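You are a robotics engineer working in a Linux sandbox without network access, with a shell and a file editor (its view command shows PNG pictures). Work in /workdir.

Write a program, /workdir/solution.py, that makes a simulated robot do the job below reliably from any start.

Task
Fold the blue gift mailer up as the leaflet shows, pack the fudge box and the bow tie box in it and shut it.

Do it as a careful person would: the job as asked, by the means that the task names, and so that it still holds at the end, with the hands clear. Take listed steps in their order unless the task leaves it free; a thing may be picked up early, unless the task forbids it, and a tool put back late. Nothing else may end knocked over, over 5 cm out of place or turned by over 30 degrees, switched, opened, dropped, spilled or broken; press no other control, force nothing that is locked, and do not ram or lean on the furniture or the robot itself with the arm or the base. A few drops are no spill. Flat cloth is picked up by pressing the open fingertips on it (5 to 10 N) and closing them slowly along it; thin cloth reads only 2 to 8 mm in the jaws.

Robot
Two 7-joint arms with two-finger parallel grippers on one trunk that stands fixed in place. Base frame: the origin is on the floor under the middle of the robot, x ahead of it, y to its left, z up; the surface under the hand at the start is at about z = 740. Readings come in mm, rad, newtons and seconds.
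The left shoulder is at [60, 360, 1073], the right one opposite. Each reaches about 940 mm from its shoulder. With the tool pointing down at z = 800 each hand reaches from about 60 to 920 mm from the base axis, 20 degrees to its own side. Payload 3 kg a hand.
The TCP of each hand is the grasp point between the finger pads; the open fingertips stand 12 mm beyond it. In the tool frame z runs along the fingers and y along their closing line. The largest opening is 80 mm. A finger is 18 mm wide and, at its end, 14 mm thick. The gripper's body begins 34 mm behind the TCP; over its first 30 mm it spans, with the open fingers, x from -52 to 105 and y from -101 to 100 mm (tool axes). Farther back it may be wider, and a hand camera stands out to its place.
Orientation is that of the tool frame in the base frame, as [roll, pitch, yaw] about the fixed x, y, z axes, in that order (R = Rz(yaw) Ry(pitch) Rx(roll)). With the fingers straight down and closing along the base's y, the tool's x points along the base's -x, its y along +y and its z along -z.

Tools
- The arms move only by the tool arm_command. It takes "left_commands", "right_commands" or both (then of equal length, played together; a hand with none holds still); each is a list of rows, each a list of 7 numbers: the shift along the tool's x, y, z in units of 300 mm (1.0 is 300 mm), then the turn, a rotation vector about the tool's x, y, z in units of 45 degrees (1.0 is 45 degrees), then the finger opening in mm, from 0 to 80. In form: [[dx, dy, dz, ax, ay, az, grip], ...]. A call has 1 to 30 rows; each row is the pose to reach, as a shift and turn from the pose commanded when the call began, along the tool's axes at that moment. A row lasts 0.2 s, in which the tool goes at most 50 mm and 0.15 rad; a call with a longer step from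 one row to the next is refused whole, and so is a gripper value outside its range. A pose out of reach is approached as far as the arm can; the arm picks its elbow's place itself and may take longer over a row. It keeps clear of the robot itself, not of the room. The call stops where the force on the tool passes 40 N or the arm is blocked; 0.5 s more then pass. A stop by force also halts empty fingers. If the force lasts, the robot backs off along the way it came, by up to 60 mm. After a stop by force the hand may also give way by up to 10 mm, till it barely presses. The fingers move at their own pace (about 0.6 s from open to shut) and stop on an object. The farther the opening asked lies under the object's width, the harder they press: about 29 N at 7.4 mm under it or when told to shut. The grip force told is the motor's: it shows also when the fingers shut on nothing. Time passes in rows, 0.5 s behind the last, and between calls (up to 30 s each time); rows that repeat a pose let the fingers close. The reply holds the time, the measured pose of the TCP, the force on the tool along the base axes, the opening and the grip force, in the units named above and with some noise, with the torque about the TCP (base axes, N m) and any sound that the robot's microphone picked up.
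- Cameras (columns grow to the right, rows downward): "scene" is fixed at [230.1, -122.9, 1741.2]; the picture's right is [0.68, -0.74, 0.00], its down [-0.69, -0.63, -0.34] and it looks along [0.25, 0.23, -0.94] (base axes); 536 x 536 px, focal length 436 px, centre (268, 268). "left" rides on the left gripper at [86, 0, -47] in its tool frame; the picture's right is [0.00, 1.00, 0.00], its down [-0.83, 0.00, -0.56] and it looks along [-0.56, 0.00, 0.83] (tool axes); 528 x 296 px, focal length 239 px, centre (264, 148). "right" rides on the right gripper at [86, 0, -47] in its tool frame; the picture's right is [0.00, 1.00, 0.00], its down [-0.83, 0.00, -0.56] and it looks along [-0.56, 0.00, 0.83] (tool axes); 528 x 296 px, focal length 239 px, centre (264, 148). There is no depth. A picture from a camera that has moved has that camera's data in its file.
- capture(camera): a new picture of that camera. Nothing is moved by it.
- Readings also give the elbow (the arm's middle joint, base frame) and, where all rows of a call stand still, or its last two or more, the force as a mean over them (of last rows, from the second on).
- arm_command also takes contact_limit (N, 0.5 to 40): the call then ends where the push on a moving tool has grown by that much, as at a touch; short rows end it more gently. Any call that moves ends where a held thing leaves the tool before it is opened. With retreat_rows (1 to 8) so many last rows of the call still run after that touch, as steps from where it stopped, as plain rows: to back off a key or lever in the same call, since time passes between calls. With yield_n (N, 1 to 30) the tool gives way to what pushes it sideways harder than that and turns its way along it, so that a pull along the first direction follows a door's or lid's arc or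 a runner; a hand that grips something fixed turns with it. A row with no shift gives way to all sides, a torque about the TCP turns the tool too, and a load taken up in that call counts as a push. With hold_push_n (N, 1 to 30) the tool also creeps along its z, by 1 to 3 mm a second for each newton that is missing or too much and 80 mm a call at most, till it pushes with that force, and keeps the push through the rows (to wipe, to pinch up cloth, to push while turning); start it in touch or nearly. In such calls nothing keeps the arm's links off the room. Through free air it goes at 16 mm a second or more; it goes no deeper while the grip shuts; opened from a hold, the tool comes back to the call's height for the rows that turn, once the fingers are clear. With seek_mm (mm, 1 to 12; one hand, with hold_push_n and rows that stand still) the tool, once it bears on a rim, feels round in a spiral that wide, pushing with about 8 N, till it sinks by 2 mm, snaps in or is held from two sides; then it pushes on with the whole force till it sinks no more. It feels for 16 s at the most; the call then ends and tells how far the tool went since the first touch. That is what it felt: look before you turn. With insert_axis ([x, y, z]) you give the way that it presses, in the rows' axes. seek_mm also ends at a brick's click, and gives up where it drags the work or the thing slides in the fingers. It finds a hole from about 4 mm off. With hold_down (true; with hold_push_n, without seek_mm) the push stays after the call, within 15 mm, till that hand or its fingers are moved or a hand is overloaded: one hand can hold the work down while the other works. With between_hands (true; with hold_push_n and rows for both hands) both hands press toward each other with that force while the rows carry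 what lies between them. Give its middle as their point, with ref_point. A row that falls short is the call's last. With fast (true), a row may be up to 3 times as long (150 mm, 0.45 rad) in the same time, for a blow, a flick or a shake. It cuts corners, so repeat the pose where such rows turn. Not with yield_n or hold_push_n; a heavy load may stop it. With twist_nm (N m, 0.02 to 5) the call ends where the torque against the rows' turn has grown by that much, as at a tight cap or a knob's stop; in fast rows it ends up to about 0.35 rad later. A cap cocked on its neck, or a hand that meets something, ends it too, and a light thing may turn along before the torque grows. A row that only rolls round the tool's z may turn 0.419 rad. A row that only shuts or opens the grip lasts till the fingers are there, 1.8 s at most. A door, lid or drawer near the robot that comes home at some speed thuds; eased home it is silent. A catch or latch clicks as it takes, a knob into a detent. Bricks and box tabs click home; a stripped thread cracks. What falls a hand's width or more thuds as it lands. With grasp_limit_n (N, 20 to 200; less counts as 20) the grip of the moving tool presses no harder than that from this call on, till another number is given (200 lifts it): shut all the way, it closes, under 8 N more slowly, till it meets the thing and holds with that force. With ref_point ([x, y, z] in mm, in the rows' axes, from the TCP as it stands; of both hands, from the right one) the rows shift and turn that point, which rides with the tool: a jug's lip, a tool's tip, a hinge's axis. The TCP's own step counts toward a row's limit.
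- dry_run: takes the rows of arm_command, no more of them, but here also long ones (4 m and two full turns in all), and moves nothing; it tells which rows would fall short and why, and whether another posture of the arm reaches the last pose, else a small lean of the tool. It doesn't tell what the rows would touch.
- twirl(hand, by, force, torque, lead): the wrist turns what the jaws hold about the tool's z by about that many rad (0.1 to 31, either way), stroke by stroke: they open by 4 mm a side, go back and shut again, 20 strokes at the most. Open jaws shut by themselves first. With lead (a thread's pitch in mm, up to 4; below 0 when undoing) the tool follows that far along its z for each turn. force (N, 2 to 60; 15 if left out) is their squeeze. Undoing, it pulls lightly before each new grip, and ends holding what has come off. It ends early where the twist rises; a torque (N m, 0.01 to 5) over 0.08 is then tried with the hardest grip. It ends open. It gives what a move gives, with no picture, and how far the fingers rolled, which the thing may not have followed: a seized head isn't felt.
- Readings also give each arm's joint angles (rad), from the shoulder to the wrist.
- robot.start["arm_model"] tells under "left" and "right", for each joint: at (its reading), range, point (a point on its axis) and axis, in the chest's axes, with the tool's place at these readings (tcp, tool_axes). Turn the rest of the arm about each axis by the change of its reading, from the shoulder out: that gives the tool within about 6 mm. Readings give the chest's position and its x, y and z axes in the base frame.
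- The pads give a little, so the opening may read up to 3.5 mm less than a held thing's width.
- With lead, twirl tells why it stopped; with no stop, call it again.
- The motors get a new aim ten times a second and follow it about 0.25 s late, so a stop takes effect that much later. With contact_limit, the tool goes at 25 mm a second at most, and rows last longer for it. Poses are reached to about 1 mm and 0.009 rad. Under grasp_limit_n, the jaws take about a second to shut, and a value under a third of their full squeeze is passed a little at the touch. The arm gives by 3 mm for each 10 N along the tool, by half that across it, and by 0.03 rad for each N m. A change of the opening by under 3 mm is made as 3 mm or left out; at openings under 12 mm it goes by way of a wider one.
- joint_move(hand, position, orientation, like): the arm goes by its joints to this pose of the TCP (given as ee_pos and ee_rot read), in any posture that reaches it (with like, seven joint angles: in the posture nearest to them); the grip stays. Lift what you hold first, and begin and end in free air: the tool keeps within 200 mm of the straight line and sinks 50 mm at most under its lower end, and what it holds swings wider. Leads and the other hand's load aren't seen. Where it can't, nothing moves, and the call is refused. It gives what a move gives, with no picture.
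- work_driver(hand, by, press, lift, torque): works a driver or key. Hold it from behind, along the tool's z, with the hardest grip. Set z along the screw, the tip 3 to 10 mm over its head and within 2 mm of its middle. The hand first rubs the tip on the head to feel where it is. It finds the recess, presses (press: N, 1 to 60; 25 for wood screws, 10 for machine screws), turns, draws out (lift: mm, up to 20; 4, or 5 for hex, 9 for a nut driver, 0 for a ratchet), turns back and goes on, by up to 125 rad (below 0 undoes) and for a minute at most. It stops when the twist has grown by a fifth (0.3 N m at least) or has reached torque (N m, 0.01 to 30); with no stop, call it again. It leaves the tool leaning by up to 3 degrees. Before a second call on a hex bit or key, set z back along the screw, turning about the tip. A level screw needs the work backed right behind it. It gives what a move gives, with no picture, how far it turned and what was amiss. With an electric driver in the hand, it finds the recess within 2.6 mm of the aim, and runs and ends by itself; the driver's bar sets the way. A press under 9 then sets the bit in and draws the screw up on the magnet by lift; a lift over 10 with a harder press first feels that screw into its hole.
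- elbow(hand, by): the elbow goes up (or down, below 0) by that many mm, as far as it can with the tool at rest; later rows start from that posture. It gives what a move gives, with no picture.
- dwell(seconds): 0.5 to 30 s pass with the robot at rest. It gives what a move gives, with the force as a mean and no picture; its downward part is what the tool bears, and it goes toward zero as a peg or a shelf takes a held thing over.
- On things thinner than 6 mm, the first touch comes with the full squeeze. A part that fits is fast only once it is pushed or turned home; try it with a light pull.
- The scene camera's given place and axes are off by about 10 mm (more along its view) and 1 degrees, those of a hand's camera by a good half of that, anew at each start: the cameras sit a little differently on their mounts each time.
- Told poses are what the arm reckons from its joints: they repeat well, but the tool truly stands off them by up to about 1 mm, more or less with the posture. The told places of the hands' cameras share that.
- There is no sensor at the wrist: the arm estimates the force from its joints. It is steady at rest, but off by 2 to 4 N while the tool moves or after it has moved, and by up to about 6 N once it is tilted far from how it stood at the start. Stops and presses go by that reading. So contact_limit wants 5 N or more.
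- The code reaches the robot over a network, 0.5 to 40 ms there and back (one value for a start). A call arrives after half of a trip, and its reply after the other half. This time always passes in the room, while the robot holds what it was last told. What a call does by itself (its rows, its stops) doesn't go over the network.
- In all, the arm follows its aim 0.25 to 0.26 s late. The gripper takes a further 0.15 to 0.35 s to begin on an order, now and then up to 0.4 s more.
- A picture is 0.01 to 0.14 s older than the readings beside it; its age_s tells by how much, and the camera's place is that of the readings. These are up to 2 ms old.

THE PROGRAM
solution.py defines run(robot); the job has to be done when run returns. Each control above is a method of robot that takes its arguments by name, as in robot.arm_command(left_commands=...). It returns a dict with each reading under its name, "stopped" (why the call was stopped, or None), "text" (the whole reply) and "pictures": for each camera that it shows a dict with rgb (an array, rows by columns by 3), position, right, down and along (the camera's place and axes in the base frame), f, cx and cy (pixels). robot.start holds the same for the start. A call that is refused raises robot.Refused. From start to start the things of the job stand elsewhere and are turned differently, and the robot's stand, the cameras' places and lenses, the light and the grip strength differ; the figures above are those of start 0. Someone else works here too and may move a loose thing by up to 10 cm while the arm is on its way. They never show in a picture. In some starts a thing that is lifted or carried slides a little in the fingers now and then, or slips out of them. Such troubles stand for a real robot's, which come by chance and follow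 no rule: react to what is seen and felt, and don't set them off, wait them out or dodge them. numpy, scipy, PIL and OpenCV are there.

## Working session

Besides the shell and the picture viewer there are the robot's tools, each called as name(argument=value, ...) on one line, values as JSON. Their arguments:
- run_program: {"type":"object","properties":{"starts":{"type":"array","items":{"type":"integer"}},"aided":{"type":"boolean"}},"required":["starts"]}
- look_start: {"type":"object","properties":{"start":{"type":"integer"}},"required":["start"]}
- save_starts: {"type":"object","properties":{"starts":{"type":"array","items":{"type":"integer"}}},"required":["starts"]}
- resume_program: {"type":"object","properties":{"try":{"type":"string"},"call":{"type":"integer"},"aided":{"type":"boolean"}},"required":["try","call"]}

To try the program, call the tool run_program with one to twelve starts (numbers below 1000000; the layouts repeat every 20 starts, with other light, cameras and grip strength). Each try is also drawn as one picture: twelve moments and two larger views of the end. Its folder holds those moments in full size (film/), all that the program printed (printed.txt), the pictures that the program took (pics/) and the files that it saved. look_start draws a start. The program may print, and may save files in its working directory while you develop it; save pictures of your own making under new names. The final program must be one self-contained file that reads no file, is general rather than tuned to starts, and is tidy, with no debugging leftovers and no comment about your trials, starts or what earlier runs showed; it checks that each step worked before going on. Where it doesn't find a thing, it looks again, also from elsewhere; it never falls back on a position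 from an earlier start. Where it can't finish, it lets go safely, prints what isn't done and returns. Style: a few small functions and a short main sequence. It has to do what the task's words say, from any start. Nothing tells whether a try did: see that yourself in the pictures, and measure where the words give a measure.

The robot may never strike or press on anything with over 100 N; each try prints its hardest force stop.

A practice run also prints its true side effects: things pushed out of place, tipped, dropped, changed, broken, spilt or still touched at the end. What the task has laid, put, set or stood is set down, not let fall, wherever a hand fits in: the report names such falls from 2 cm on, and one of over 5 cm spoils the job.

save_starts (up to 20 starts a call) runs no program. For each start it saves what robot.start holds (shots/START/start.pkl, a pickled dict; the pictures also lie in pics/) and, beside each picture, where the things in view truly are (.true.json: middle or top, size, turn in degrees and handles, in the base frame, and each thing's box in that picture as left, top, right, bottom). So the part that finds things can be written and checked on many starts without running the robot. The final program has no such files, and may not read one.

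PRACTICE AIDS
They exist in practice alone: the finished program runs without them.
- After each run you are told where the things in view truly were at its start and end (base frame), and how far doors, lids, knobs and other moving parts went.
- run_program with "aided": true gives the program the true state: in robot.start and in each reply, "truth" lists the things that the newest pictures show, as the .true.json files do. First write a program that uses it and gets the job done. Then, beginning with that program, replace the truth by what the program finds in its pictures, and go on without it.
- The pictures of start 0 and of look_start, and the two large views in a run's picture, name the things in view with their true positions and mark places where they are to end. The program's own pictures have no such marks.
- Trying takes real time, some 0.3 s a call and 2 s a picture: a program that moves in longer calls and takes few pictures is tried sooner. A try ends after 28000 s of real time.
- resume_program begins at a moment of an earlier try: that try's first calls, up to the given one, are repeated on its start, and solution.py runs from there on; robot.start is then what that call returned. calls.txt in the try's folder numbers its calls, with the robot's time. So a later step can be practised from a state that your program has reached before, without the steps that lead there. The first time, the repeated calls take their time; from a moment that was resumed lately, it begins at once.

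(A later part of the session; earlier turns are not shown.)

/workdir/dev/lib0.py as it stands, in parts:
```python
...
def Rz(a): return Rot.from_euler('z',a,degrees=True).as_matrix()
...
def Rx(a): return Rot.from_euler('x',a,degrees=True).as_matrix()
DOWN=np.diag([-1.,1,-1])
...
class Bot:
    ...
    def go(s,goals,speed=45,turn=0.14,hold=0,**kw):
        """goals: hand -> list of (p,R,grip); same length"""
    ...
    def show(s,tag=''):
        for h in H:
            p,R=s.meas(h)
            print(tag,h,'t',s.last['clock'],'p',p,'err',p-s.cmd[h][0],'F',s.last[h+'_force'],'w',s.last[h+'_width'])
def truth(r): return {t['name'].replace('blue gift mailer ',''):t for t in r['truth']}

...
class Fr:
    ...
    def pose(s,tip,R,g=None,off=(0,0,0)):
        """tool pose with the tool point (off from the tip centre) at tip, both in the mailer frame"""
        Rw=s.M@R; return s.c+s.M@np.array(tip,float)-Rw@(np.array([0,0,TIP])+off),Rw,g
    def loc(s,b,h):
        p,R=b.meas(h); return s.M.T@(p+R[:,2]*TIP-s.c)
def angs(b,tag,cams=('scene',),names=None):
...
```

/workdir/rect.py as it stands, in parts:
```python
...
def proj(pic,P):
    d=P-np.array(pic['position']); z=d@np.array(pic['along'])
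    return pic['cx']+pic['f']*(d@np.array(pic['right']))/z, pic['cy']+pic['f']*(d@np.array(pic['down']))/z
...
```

```bash
cd /workdir
cat > dev/x5.py <<'E'
def run(robot):
    b=Bot(robot); m=truth(robot.start)['blue gift mailer']; F=Fr(m['centre'],m['yaw']+90)
    for s,fl,ho in ((-1,'right','left'),(1,'left','right')):
        RL=Rx(20*s)@Rz(90*s)@DOWN
        hold=lambda z,y=10*s:F.pose([0,y,z],RL,60,off=(9,0,0))
        if s<0: pad=lambda y,z:F.pose([0,y*s,z],Rx(3.5)@DOWN,80,off=(0,-40,0))
        else: pad=lambda y,z:F.pose([0,y*s,z],Rz(-90)@DOWN,0,off=(-9,0,0))
        b.go({ho:[F.pose([0,-150*s,150],RL,60)],fl:[pad(260,150)]})
        b.go({ho:[hold(20)],fl:[pad(232,15)]},speed=25)
        b.go({ho:[hold(-4)],fl:[pad(232,0)]},speed=3,hold=2); b.show()
        r=b.go({fl:[pad(219,0)]},speed=2,hold=2); print(F.loc(b,fl),r[fl+'_force'],F.loc(b,ho),r[ho+'_force'])
        R=219-160
        arc=lambda a:pad(160+(R-a*.03)*np.cos(np.radians(a)),(R+4)*np.sin(np.radians(a)))
        for A in ((5,10,15,20),(25,30,35,40),(45,50,55,60)):
            r=b.go({fl:[arc(a) for a in A]},speed=6); print(F.loc(b,fl),r[fl+'_force'],r[ho+'_force'])
            angs(b,f'a{A[-1]}',(fl,))
        b.go({fl:[pad(215,70)]},speed=10); b.go({fl:[pad(250,70)]},speed=10); angs(b,'free',(fl,))
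        b.r.dwell(seconds=10); angs(b,'10s',(fl,))
        b.go({ho:[F.pose([0,-150*s,150],RL,60)],fl:[pad(260,150)]})
        m=angs(b,'end')['blue gift mailer']; F=Fr(m['centre'],m['yaw']+90)
E
cat dev/lib0.py dev/x5.py > solution.py
```

```text
(no output)
```

run_program(starts=[12], aided=true)

```text
start 12: the program ran to its end; ended at 58 s after 34 calls; force stops 0; side effects: none; picture: runs/011_start12/film.png
truly, at the start (base frame, mm): blue gift mailer middle [453.0, 1.0, 741.0], turned -92.0 degrees; fudge box middle [481.0, -343.0, 749.0], turned 102.0 degrees; blue gift mailer inside top [457.0, 1.0, 743.0], turned -92.0 degrees; bow tie box middle [493.0, 328.0, 749.0], turned 135.0 degrees; blue gift mailer left inner wall middle [459.0, 195.0, 741.0], turned to 0.0 degrees (shut 90.0, open 0.0); blue gift mailer left back ear middle [543.0, 114.0, 741.0], turned to 0.0 degrees (shut 90.0, open 0.0); blue gift mailer left wall top middle [458.0, 161.0, 741.0], turned to 0.0 degrees (shut 90.0, open 0.0); blue gift mailer left outer wall middle [457.0, 126.0, 741.0], turned to -0.0 degrees (shut 90.0, open 0.0); blue gift mailer right inner wall middle [448.0, -193.0, 741.0], turned to 0.0 degrees (shut 90.0, open 0.0); blue gift mailer left lid wing middle [631.0, 101.0, 741.0], turned to 0.0 degrees (shut 90.0, open 0.0); blue gift mailer right lid wing middle [625.0, -109.0, 741.0], turned to 0.0 degrees (shut 90.0, open 0.0); blue gift mailer right back ear middle [537.0, -116.0, 741.0], turned to 0.0 degrees (shut 90.0, open 0.0); blue gift mailer right wall top middle [449.0, -159.0, 741.0], turned to 0.0 degrees (shut 90.0, open 0.0); blue gift mailer right outer wall middle [450.0, -124.0, 741.0], turned to -0.0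 degrees (shut 90.0, open 0.0); blue gift mailer left front ear middle [370.0, 118.0, 741.0], turned to -0.0 degrees (shut 90.0, open 0.0); blue gift mailer back wall middle [541.0, -1.0, 741.0], turned to -0.0 degrees (shut 90.0, open 0.0)
truly, at the end (base frame, mm): blue gift mailer middle [454.0, 2.0, 741.0], turned -92.0 degrees; fudge box middle [481.0, -343.0, 749.0], turned 102.0 degrees; blue gift mailer inside top [458.0, 2.0, 743.0], turned -92.0 degrees; bow tie box middle [493.0, 328.0, 749.0], turned 135.0 degrees; blue gift mailer right inner wall middle [448.0, -190.0, 751.0], turned to 18.6 degrees (shut 90.0, open 0.0); blue gift mailer right wall top middle [449.0, -158.0, 742.0], turned to -1.1 degrees (shut 90.0, open 0.0); blue gift mailer right outer wall middle [450.0, -123.0, 742.0], turned to 0.1 degrees (shut 90.0, open 0.0); blue gift mailer left inner wall middle [459.0, 196.0, 743.0], turned to 1.2 degrees (shut 90.0, open 0.0); blue gift mailer right front ear middle [364.0, -110.0, 742.0], turned to 0.0 degrees (shut 90.0, open 0.0); blue gift mailer right back ear middle [537.0, -115.0, 742.0], turned to 0.0 degrees (shut 90.0, open 0.0); blue gift mailer left wall top middle [458.0, 162.0, 742.0], turned to 1.2 degrees (shut 90.0, open 0.0); blue gift mailer left outer wall middle [457.0, 127.0, 742.0], turned to 0.1 degrees (shut 90.0, open 0.0); blue gift mailer front wall middle [366.0, 5.0, 742.0], turned to 0.0 degrees (shut 90.0, open 0.0); blue gift mailer back wall middle [542.0, 0.0, 741.0], turned to -0.0 degrees (shut 90.0, open 0.0); blue gift mailer left back ear middle [544.0, 115.0, 742.0], turned to 0.0 degrees (shut 90.0, open 0.0); blue gift mailer left front ear middle [370.0, 120.0, 742.0], turned to 0.0 degrees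 (shut 90.0, open 0.0)
truly, parts that move: blue gift mailer left inner wall turns from 90 (shut) to 0 (open) degrees: 0 at the start, 0 to 1.2 on the way, 1.2 at the end; blue gift mailer left back ear turns from 90 (shut) to 0 (open) degrees: 0 at the start, 0 to 0 on the way, 0 at the end; blue gift mailer left wall top turns from 90 (shut) to 0 (open) degrees: 0 at the start, 0 to 1.2 on the way, 1.2 at the end; blue gift mailer left outer wall turns from 90 (shut) to 0 (open) degrees: -0 at the start, -0 to 0.1 on the way, 0.1 at the end; blue gift mailer right inner wall turns from 90 (shut) to 0 (open) degrees: 0 at the start, 0 to 47.1 on the way, 18.6 at the end; blue gift mailer left lid wing turns from 90 (shut) to 0 (open) degrees: 0 at the start, 0 to 0 on the way, 0 at the end; blue gift mailer right lid wing turns from 90 (shut) to 0 (open) degrees: 0 at the start, 0 to 0 on the way, 0 at the end; blue gift mailer right back ear turns from 90 (shut) to 0 (open) degrees: 0 at the start, 0 to 0 on the way, 0 at the end
 left t 7.9 p [452.4 -13.8 757. ] err [-0.1 -0.5  6.6] F [-2.1, 4.2, 16.7] w 60.3
 right t 7.9 p [ 446.3 -191.6  755.1] err [0.  0.1 0.7] F [1.0, 0.2, 0.8] w 80.0
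[  -0.4 -183.     3.2] [1.6, -10.2, 3.9] [  0.1 -18.7   5.7] [-2.0, 5.5, 17.0]
[   0.  -177.4   23.5] [1.5, -6.7, 1.6] [-0.5, 4.7, 16.6]
a20 ([454.0, 4.0, 741.0], -92.0, 0) riw=10 rwt=9
[   0.2 -166.5   43.9] [-1.5, -6.5, 2.1] [-0.6, 4.7, 16.8]
a40 ([454.0, 4.0, 741.0], -92.0, 0) riw=25 rwt=15
[   0.2 -149.7   58. ] [0.5, -3.2, 3.2] [-0.2, 3.9, 16.0]
a60 ([454.0, 4.0, 741.0], -92.0, 0) riw=47 rwt=14
free ([454.0, 4.0, 741.0], -92.0, 0) riw=19 rwt=-1
10s ([454.0, 4.0, 741.0], -92.0, 0) riw=19 rwt=-1
end ([454.0, 5.0, 742.0], -92.0, 0) riw=19 rwt=-1
 left t 36.9 p [462.  245.9 752.3] err [-0.4  0.   0.3] F [0.4, -0.2, 0.0] w 0.0
 right t 36.9 p [454.7  19.5 756.8] err [0.2 0.2 6.4] F [-2.6, -0.7, 16.5] w 60.0
[ -0.3 232.1   0.3] [1.5, 10.9, -0.4] [ 0.  18.1  5.9] [-3.0, -2.6, 16.8]
[ -0.5 223.6  21.4] [1.6, 0.9, -1.4] [-3.0, -3.4, 16.9]
a20 ([454.0, 3.0, 741.0], -92.0, 0) liw=1 lwt=1 rwt=-1
[ -0.4 213.4  40. ] [-0.4, 0.9, -0.3] [-2.8, -3.3, 16.7]
a40 ([454.0, 3.0, 741.0], -92.0, 0) liw=1 lwt=1 rwt=-1
[ -0.  197.   54.9] [0.5, 0.6, -1.0] [-2.5, -2.4, 16.1]
a60 ([454.0, 3.0, 741.0], -92.0, 0) liw=1 lwt=1 rwt=-1
free ([454.0, 3.0, 741.0], -92.0, 0) liw=1 lwt=1 rwt=-1
10s ([454.0, 3.0, 741.0], -92.0, 0) liw=1 lwt=1 rwt=-1
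end ([454.0, 2.0, 741.0], -92.0, 0) liw=1 lwt=1 riw=19 rwt=-1
```

```bash
cd /workdir
grep -n "" runs/011_start12/calls.txt | sed -n 10,20p | tr '\n' ';'
cat > dev/x6.py <<'E'
def run(robot):
    b=Bot(robot); F=Fr([454,4],-2)
    b.cmd['left']=F.pose([0,-10,-4],Rx(-20)@Rz(-90)@DOWN,60,off=(9,0,0))[:2]
    fl='right'
    P=lambda y,z,t:F.pose([0,-y,z],Rx(t)@Rz(-90)@DOWN,0,off=(9,0,0))
    b.go({fl:[P(260,100,0),P(250,60,35),P(235,25,35)]},speed=20)
    b.go({fl:[P(230,13,35),P(214,13,35)]},speed=3); angs(b,'under',(fl,))
    arc=lambda a,r,t:P(125+r*np.cos(np.radians(a)),r*np.sin(np.radians(a)),t)
    b.go({fl:[P(205,40,35),P(185,65,35),P(165,75,30)]},speed=6); angs(b,'p1',(fl,'scene'))
    b.go({fl:[P(205,60,35)]},speed=6); angs(b,'rel',(fl,'scene'))
    b.go({fl:[P(185,50,35),P(140,70,30),P(120,80,30)]},speed=6); angs(b,'p2',(fl,'scene'))
    b.go({fl:[P(205,60,35)]},speed=6); angs(b,'rel',(fl,'scene'))
    b.go({'left':[F.pose([0,80,30],Rx(-20)@Rz(-90)@DOWN,60,off=(9,0,0))]},speed=10)
    b.go({'left':[F.pose([0,80,-4],Rx(-20)@Rz(-90)@DOWN,60,off=(9,0,0))]},speed=4)
    for y,z in ((90,85),(60,80),(40,70),(20,55)):
        b.go({fl:[P(160,75,25),P(y+25,z+8,15),P(y,z,10)]},speed=6); angs(b,f'p{y}',(fl,'scene'))
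        b.go({fl:[P(y+25,z+8,15),P(205,75,25)]},speed=6); angs(b,'rel',(fl,'scene'))
    b.r.dwell(seconds=30); angs(b,'30s',(fl,'scene'))
E
cat dev/lib0.py dev/x6.py > solution.py
```

```text
10:10 14.2 s capture;11:11 15.6 s arm_command;12:12 16.9 s arm_command;13:13 16.9 s capture;14:14 27.4 s dwell;15:15 27.4 s capture;16:16 29.2 s arm_command;17:17 29.2 s capture;18:18 32.1 s arm_command;19:19 34.4 s arm_command;20:20 36.9 s arm_command;
```

resume_program(try="011_start12", call=15, aided=true)

```text
start 12: the program ran to its end; ended at 133 s after 45 calls; force stops 1, the hardest at 40 N; side effects: post box is still touched; picture: runs/012_start12/film.png
truly, at the start (base frame, mm): blue gift mailer middle [453.0, 1.0, 741.0], turned -92.0 degrees; fudge box middle [481.0, -343.0, 749.0], turned 102.0 degrees; blue gift mailer inside top [457.0, 1.0, 743.0], turned -92.0 degrees; bow tie box middle [493.0, 328.0, 749.0], turned 135.0 degrees; blue gift mailer left inner wall middle [459.0, 195.0, 741.0], turned to 0.0 degrees (shut 90.0, open 0.0); blue gift mailer left back ear middle [543.0, 114.0, 741.0], turned to 0.0 degrees (shut 90.0, open 0.0); blue gift mailer left wall top middle [458.0, 161.0, 741.0], turned to 0.0 degrees (shut 90.0, open 0.0); blue gift mailer left outer wall middle [457.0, 126.0, 741.0], turned to -0.0 degrees (shut 90.0, open 0.0); blue gift mailer right inner wall middle [448.0, -193.0, 741.0], turned to 0.0 degrees (shut 90.0, open 0.0); blue gift mailer left lid wing middle [631.0, 101.0, 741.0], turned to 0.0 degrees (shut 90.0, open 0.0); blue gift mailer right lid wing middle [625.0, -109.0, 741.0], turned to 0.0 degrees (shut 90.0, open 0.0); blue gift mailer right back ear middle [537.0,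 -116.0, 741.0], turned to 0.0 degrees (shut 90.0, open 0.0); blue gift mailer right wall top middle [449.0, -159.0, 741.0], turned to 0.0 degrees (shut 90.0, open 0.0); blue gift mailer right outer wall middle [450.0, -124.0, 741.0], turned to -0.0 degrees (shut 90.0, open 0.0); blue gift mailer left front ear middle [370.0, 118.0, 741.0], turned to -0.0 degrees (shut 90.0, open 0.0); blue gift mailer back wall middle [541.0, -1.0, 741.0], turned to -0.0 degrees (shut 90.0, open 0.0)
truly, at the end (base frame, mm): blue gift mailer middle [454.0, 12.0, 741.0], turned -92.0 degrees; fudge box middle [481.0, -343.0, 749.0], turned 102.0 degrees; bow tie box middle [493.0, 328.0, 749.0], turned 135.0 degrees; blue gift mailer left outer wall middle [459.0, 137.0, 741.0], turned to -0.0 degrees (shut 90.0, open 0.0); blue gift mailer left wall top middle [460.0, 172.0, 741.0], turned to 0.0 degrees (shut 90.0, open 0.0); blue gift mailer left front ear middle [372.0, 130.0, 742.0], turned to 0.0 degrees (shut 90.0, open 0.0); blue gift mailer left back ear middle [545.0, 124.0, 742.0], turned to 0.0 degrees (shut 90.0, open 0.0); blue gift mailer right inner wall middle [449.0, -108.0, 837.0], turned to 20.4 degrees (shut 90.0, open 0.0); blue gift mailer front wall middle [366.0, 16.0, 742.0], turned to 0.0 degrees (shut 90.0, open 0.0); blue gift mailer right wall top middle [449.0, -106.0, 803.0], turned to -1.4 degrees (shut 90.0, open 0.0); blue gift mailer back wall middle [542.0, 9.0, 741.0], turned to -0.0 degrees (shut 90.0, open 0.0); blue gift mailer left inner wall middle [461.0, 206.0, 741.0], turned to -0.0 degrees (shut 90.0, open 0.0); blue gift mailer right outer wall middle [450.0, -93.0, 771.0], turned to 68.4 degrees (shut 90.0, open 0.0); blue gift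 mailer right back ear middle [536.0, -106.0, 742.0], turned to 0.0 degrees (shut 90.0, open 0.0); blue gift mailer right front ear middle [363.0, -99.0, 742.0], turned to 0.0 degrees (shut 90.0, open 0.0); blue gift mailer left lid wing middle [633.0, 111.0, 742.0], turned to 0.0 degrees (shut 90.0, open 0.0)
truly, parts that move: blue gift mailer left inner wall turns from 90 (shut) to 0 (open) degrees: 0 at the start, 0 to 0 on the way, -0 at the end; blue gift mailer left back ear turns from 90 (shut) to 0 (open) degrees: 0 at the start, 0 to 0 on the way, 0 at the end; blue gift mailer left wall top turns from 90 (shut) to 0 (open) degrees: 0 at the start, 0 to 0 on the way, 0 at the end; blue gift mailer left outer wall turns from 90 (shut) to 0 (open) degrees: -0 at the start, -0 to -0 on the way, -0 at the end; blue gift mailer right inner wall turns from 90 (shut) to 0 (open) degrees: 0 at the start, 0 to 47.1 on the way, 20.4 at the end; blue gift mailer left lid wing turns from 90 (shut) to 0 (open) degrees: 0 at the start, 0 to 0 on the way, 0 at the end; blue gift mailer right lid wing turns from 90 (shut) to 0 (open) degrees: 0 at the start, 0 to 0 on the way, 0 at the end; blue gift mailer right back ear turns from 90 (shut) to 0 (open) degrees: 0 at the start, 0 to 0 on the way, 0 at the end
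under ([454.0, 4.0, 741.0], -92.0, 0) riw=20 rwt=1
p1 ([454.0, 4.0, 741.0], -92.0, 0) riw=34 row=31 rwt=8
rel ([454.0, 4.0, 741.0], -92.0, 0) riw=24 row=16 rwt=3
p2 ([454.0, 4.0, 741.0], -92.0, 0) riw=27 row=66 rwt=6
rel ([454.0, 4.0, 741.0], -92.0, 0) riw=20 row=29 rwt=1
p90 ([454.0, 12.0, 741.0], -92.0, 0) riw=25 row=82 rwt=4
rel ([454.0, 12.0, 741.0], -92.0, 0) riw=20 row=38 rwt=1
p60 ([454.0, 12.0, 741.0], -92.0, 0) riw=23 row=104 rwt=3
rel ([454.0, 12.0, 741.0], -92.0, 0) riw=20 row=49 rwt=1
p40 ([454.0, 12.0, 741.0], -92.0, 0) riw=20 row=120 rwt=2
rel ([454.0, 12.0, 741.0], -92.0, 0) riw=20 row=59 rwt=2
NOTE stops so far=1, the hardest at 40 N
STOP stopped in row 3 (left hand): the force on the tool passed its limit at 40 N (the readings are from after the stop); the commanded pose is now the mea
p20 ([454.0, 12.0, 741.0], -92.0, 0) riw=20 row=131 rwt=1
NOTE stops so far=1, the hardest at 40 N
rel ([454.0, 12.0, 741.0], -92.0, 0) riw=20 row=68 rwt=-1
30s ([454.0, 12.0, 741.0], -92.0, 0) riw=20 row=68 rwt=-1
```

```bash
cd /workdir
cat > dev/x6.py <<'E'
def run(robot):
    b=Bot(robot); F=Fr([454,12],-2)
    fl='right'
    P=lambda y,z,t:F.pose([0,-y,z],Rx(t)@Rz(-90)@DOWN,0,off=(9,0,0))
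    HL=lambda y,z:F.pose([0,y,z],Rx(-30)@Rz(-90)@DOWN,60,off=(9,0,0))
    b.go({'left':[HL(80,30),HL(200,30)]},speed=10); b.go({'left':[HL(200,-3)]},speed=4)
    b.go({fl:[P(160,75,25),P(65,78,15),P(40,70,10)]},speed=6); angs(b,f'p',(fl,'scene'))
    b.r.dwell(seconds=30);b.r.dwell(seconds=30); angs(b,'60s',(fl,'scene'))
    b.go({fl:[P(65,78,15),P(205,75,25)]},speed=6); angs(b,'rel',(fl,'scene'))
    for y,z in ((10,35),(5,20),(0,10),(0,6)):
        b.go({fl:[P(160,75,25),P(65,78,15),P(40,70,0),P(20,55,0),P(y,z,0)]},speed=6); print(b.last['right_force'],F.loc(b,fl)); angs(b,f'p{z}',(fl,'scene'))
        b.go({fl:[P(20,55,0),P(65,78,15),P(205,75,25)]},speed=6); angs(b,'rel',(fl,'scene'))
E
cat dev/lib0.py dev/x6.py > solution.py
```

```text
(no output)
```

resume_program(try="012_start12", call=60, aided=true)

```text
start 12: the program ran to its end; ended at 289 s after 45 calls; force stops 2, the hardest at 45 N; side effects: post box left inner is still touched; picture: runs/013_start12/film.png
truly, at the start (base frame, mm): blue gift mailer middle [453.0, 1.0, 741.0], turned -92.0 degrees; fudge box middle [481.0, -343.0, 749.0], turned 102.0 degrees; blue gift mailer inside top [457.0, 1.0, 743.0], turned -92.0 degrees; bow tie box middle [493.0, 328.0, 749.0], turned 135.0 degrees; blue gift mailer left inner wall middle [459.0, 195.0, 741.0], turned to 0.0 degrees (shut 90.0, open 0.0); blue gift mailer left back ear middle [543.0, 114.0, 741.0], turned to 0.0 degrees (shut 90.0, open 0.0); blue gift mailer left wall top middle [458.0, 161.0, 741.0], turned to 0.0 degrees (shut 90.0, open 0.0); blue gift mailer left outer wall middle [457.0, 126.0, 741.0], turned to -0.0 degrees (shut 90.0, open 0.0); blue gift mailer right inner wall middle [448.0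, -193.0, 741.0], turned to 0.0 degrees (shut 90.0, open 0.0); blue gift mailer left lid wing middle [631.0, 101.0, 741.0], turned to 0.0 degrees (shut 90.0, open 0.0); blue gift mailer right lid wing middle [625.0, -109.0, 741.0], turned to 0.0 degrees (shut 90.0, open 0.0); blue gift mailer right back ear middle [537.0, -116.0, 741.0], turned to 0.0 degrees (shut 90.0, open 0.0); blue gift mailer right wall top middle [449.0, -159.0, 741.0], turned to 0.0 degrees (shut 90.0, open 0.0); blue gift mailer right outer wall middle [450.0, -124.0, 741.0], turned to -0.0 degrees (shut 90.0, open 0.0); blue gift mailer left front ear middle [370.0, 118.0, 741.0], turned to -0.0 degrees (shut 90.0, open 0.0); blue gift mailer back wall middle [541.0, -1.0, 741.0], turned to -0.0 degrees (shut 90.0, open 0.0)
truly, at the end (base frame, mm): blue gift mailer middle [452.0, 11.0, 742.0], turned -93.0 degrees; fudge box middle [481.0, -343.0, 749.0], turned 102.0 degrees; blue gift mailer inside top [456.0, 10.0, 743.0], turned -93.0 degrees; blue gift mailer left inner wall middle [462.0, 204.0, 741.0], turned to 0.0 degrees (shut 90.0, open 0.0); blue gift mailer left wall top middle [460.0, 170.0, 741.0], turned to -0.0 degrees (shut 90.0, open 0.0); blue gift mailer left outer wall middle [458.0, 135.0, 742.0], turned to -0.0 degrees (shut 90.0, open 0.0); blue gift mailer right wall top middle [445.0, -114.0, 799.0], turned to 37.3 degrees (shut 90.0, open 0.0); blue gift mailer right inner wall middle [445.0, -104.0, 832.0], turned to 12.2 degrees (shut 90.0, open 0.0); blue gift mailer right outer wall middle [446.0, -99.0, 769.0], turned to 59.5 degrees (shut 90.0, open 0.0); blue gift mailer left back ear middle [544.0, 121.0, 742.0], turned to 0.0 degrees (shut 90.0,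 open 0.0); blue gift mailer left front ear middle [371.0, 130.0, 742.0], turned to 0.0 degrees (shut 90.0, open 0.0); blue gift mailer right back ear middle [532.0, -109.0, 742.0], turned to 0.0 degrees (shut 90.0, open 0.0); blue gift mailer right front ear middle [359.0, -99.0, 742.0], turned to 0.0 degrees (shut 90.0, open 0.0); blue gift mailer left lid wing middle [632.0, 106.0, 742.0], turned to 0.0 degrees (shut 90.0, open 0.0); blue gift mailer right lid wing middle [620.0, -104.0, 742.0], turned to 0.0 degrees (shut 90.0, open 0.0); blue gift mailer back wall middle [540.0, 6.0, 742.0], turned to -0.0 degrees (shut 90.0, open 0.0)
truly, parts that move: blue gift mailer left inner wall turns from 90 (shut) to 0 (open) degrees: 0 at the start, 0 to 0.1 on the way, 0 at the end; blue gift mailer left back ear turns from 90 (shut) to 0 (open) degrees: 0 at the start, 0 to 0 on the way, 0 at the end; blue gift mailer left wall top turns from 90 (shut) to 0 (open) degrees: 0 at the start, -0.1 to 0 on the way, -0 at the end; blue gift mailer left outer wall turns from 90 (shut) to 0 (open) degrees: -0 at the start, -0 to -0 on the way, -0 at the end; blue gift mailer right inner wall turns from 90 (shut) to 0 (open) degrees: 0 at the start, 0 to 34.4 on the way, 12.2 at the end; blue gift mailer left lid wing turns from 90 (shut) to 0 (open) degrees: 0 at the start, 0 to 0 on the way, 0 at the end; blue gift mailer right lid wing turns from 90 (shut) to 0 (open) degrees: 0 at the start, 0 to 0 on the way, 0 at the end; blue gift mailer right back ear turns from 90 (shut) to 0 (open) degrees: 0 at the start, 0 to 0 on the way, 0 at the end
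NOTE stops so far=1, the hardest at 40 N
NOTE stops so far=1, the hardest at 40 N
NOTE stops so far=1, the hardest at 40 N
NOTE stops so far=1, the hardest at 40 N
p ([454.0, 12.0, 742.0], -92.0, 0) riw=20 row=124 rwt=2
60s ([454.0, 12.0, 742.0], -92.0, 0) riw=20 row=124 rwt=2
NOTE stops so far=1, the hardest at 40 N
rel ([454.0, 12.0, 742.0], -92.0, 0) riw=20 row=68 rwt=2
NOTE stops so far=1, the hardest at 40 N
NOTE stops so far=1, the hardest at 40 N
[0.3, 0.7, 6.4] [ -0.2 -19.   38.1]
p35 ([454.0, 12.0, 742.0], -92.0, 0) riw=33 row=142 rwt=31
NOTE stops so far=1, the hardest at 40 N
NOTE stops so far=1, the hardest at 40 N
rel ([454.0, 12.0, 742.0], -92.0, 0) riw=21 row=77 rwt=13
NOTE stops so far=1, the hardest at 40 N
NOTE stops so far=1, the hardest at 40 N
[-0.8, 1.8, 22.6] [  0.9 -12.4  30.1]
p20 ([454.0, 12.0, 741.0], -92.0, 0) riw=16 row=143 rwt=53
NOTE stops so far=1, the hardest at 40 N
NOTE stops so far=1, the hardest at 40 N
rel ([453.0, 12.0, 742.0], -92.0, 0) riw=20 row=63 rwt=26
NOTE stops so far=1, the hardest at 40 N
NOTE stops so far=1, the hardest at 40 N
[-3.3, -2.5, 35.9] [ 1.9 -7.  25.8]
p10 ([453.0, 12.0, 741.0], -92.0, 0) riw=5 row=143 rwt=62
NOTE stops so far=1, the hardest at 40 N
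NOTE stops so far=1, the hardest at 40 N
rel ([452.0, 11.0, 742.0], -93.0, 0) riw=20 row=64 rwt=31
NOTE stops so far=1, the hardest at 40 N
NOTE stops so far=2, the hardest at 45 N
STOP stopped in row 14 (right hand): the force on the tool passed its limit at 45 N (the readings are from after the stop); the commanded pose is now the m
[1.1, 3.6, 3.6] [ 2.3 -8.6 27.4]
p6 ([450.0, 11.0, 742.0], -93.0, 0) riw=19 row=139 rwt=56
NOTE stops so far=2, the hardest at 45 N
NOTE stops so far=2, the hardest at 45 N
rel ([452.0, 11.0, 742.0], -93.0, 0) riw=12 row=60 rwt=37
```

```bash
cd /workdir
cat > dev/model.py <<'E'
import numpy as np
from scipy.spatial.transform import Rotation as Rot
from scipy.spatial import cKDTree, ConvexHull
def mir(p): return [(x,-y) for x,y in p]
def flipx(p): return [(-x,y) for x,y in p]
def sym(p): return p+mir(p)[::-1]
EAR=[(58.5,89.8),(58.5,138),(60.5,140),(102,140),(115.5,117),(117.5,89.8)]
WING=[(121.5,82),(127,97),(134,108),(146,120),(168,134),(204,134),(221,82)]
PAN={'floor':(None,None,None,sym([(-56.6,93.3),(56.6,93.3)])),
 'fw':('floor',(-56.6,0),(0,1),sym([(-56.6,89.8),(-119.4,89.8)])),
 'bw':('floor',(56.6,0),(0,-1),sym([(56.6,89.8),(119.4,89.8)])),
 'l':('bw',(119.4,0),(0,-1),sym([(119.4,82),(228.8,82)])),
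 'tf':('l',(228.8,0),(0,-1),sym([(228.8,76),(265,76),(279,70),(285.5,56)]))}
for s,n,f in((1,'l',lambda p:p),(-1,'r',mir)):
    PAN[n+'fe']=('fw',(0,89.8*s),(s,0),f(flipx(EAR))); PAN[n+'be']=('bw',(0,89.8*s),(s,0),f(EAR))
    PAN[n+'lw']=('l',(0,82*s),(s,0),f(WING))
    PAN[n+'ow']=('floor',(0,93.3*s),(s,0),f([(-57.5,93.3),(57.5,93.3),(57.5,156.2),(-57.5,156.2)]))
    PAN[n+'wt']=(n+'ow',(0,156.2*s),(s,0),f([(-54,156.2),(54,156.2),(54,163.2),(-54,163.2)]))
    PAN[n+'iw']=(n+'wt',(0,163.2*s),(s,0),f([(-53.5,163.2),(53.5,163.2),(50.5,223),(-50.5,223)]))
def frames(A):
    T={}
    for n,(par,piv,ax,poly) in PAN.items():
        if par is None: T[n]=(np.eye(3),np.zeros(3)); continue
        R=Rot.from_rotvec(np.radians(A.get(n,0))*np.array([*ax,0.])).as_matrix(); p=np.array([*piv,1.5])
        R0,t0=T[par]; T[n]=(R0@R,R0@(p-R@p)+t0)
    return T
def polys(A):
    T=frames(A); return {n:np.array([(x,y,1.5) for x,y in PAN[n][3]])@T[n][0].T+T[n][1] for n in PAN}
def fill(P,step=3):
    out=[]
    for i in range(1,len(P)-1):
        a,b,c=P[0],P[i],P[i+1]; k=int(max(np.linalg.norm(b-a),np.linalg.norm(c-a),np.linalg.norm(c-b))/step)+1
        u,v=np.meshgrid(np.arange(k+1)/k,np.arange(k+1)/k); m=u+v<=1+1e-9
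        out.append(a+u[m][:,None]*(b-a)+v[m][:,None]*(c-a))
    return np.vstack(out)
def boxpts(*sl):
    return np.array([(x,y,z) for (x0,x1,y0,y1,z) in sl for x in (x0,x1) for y in (y0,y1)],float)
def hand(w):
    h=w/2; P={}
    for s,n in((1,'f+'),(-1,'f-')):
        P[n]=boxpts((-9,9,s*h,s*(h+14),12),(-9,9,s*h,s*(h+14),-7),(-10.5,10.5,s*h,s*(h+26),-25),(-10.5,10.5,s*h,s*(h+26),-34))
    P['body']=boxpts((-20,20,-95,95,-34),(-30,30,-102,102,-55),(-32,32,-102,102,-100))
    P['block']=boxpts((-52,-26,-19,19,-46),(-52,-26,-19,19,-90))
    P['cam']=np.array([(x,y,z) for x,z in((72,-58),(90,-43),(108,-68),(90,-84)) for y in(-18,18)],float)
    P['strut']=np.array([(x,y,z) for x,z in((30,-92),(30,-106),(84,-68),(84,-80)) for y in(-6,6)],float)
    P['wrist']=np.array([(r*np.cos(a),r*np.sin(a),z) for r,z in((45,-100),(48,-190),(58,-200),(58,-300)) for a in np.arange(12)*np.pi/6])
    return P
_c={}
def hulls(w):
    w=round(w)
    if w not in _c:
        _c[w]={}
        for n,p in hand(w).items():
            H=ConvexHull(p); _c[w][n]=(H.equations,np.vstack([fill(p[t],5) for t in H.simplices]))
    return _c[w]
def dist(pose,pts):
    """approx signed distance of each hand part to points"""
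    p,R,w=pose; q=(pts-p)@R
    return {n:(q@E[:,:3].T+E[:,3]).max(1).min() for n,(E,_) in hulls(w).items()}
def report(pose,A=None,other=None,lim=6):
    p,R,w=pose; out=[]
    for n,v in hand(w).items():
        z=(v@R.T+p)[:,2].min()
        if z<lim: out.append(f'{n}/table {z:.0f}')
    if A is not None:
        for k,P in polys(A).items():
            for n,d in dist(pose,fill(P)).items():
                if d-1.5<lim and P[:,2].max()>3: out.append(f'{n}/{k} {d-1.5:.0f}')
    if other is not None:
        for k,(_,S) in hulls(other[2]).items():
            for n,d in dist(pose,S@other[1].T+other[0]).items():
                if d<lim+6: out.append(f'{n}/H.{k} {d:.0f}')
    return out
E
cat > lay.py <<'E'
import json,pickle,numpy as np,cv2
from rect import proj
tiles=[]
for s in range(20):
    st=pickle.load(open(f'shots/{s}/start.pkl','rb')); pic=st['pictures']['scene']
    X,Y=np.meshgrid(np.arange(1050,150,-3.),np.arange(600,-600,-3.),indexing='ij')
    u,v=proj(pic,np.stack([X,Y,0*X+741],-1))
    im=cv2.remap(pic['rgb'],(u-.5).astype('f4'),(v-.5).astype('f4'),cv2.INTER_LINEAR)
    for x in range(200,1001,100): cv2.line(im,(195,(1050-x)//3),(205,(1050-x)//3),(255,255,0)); cv2.putText(im,str(x),(0,(1050-x)//3+3),0,.3,(255,255,0))
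    cv2.putText(im,str(s),(360,20),0,.6,(255,0,0),2); tiles.append(im)
cv2.imwrite('pics/a.png',np.vstack([np.hstack(tiles[i*5:i*5+5]) for i in range(4)])[:,:,::-1])
E
python3 lay.py
```

```text
(no output)
```

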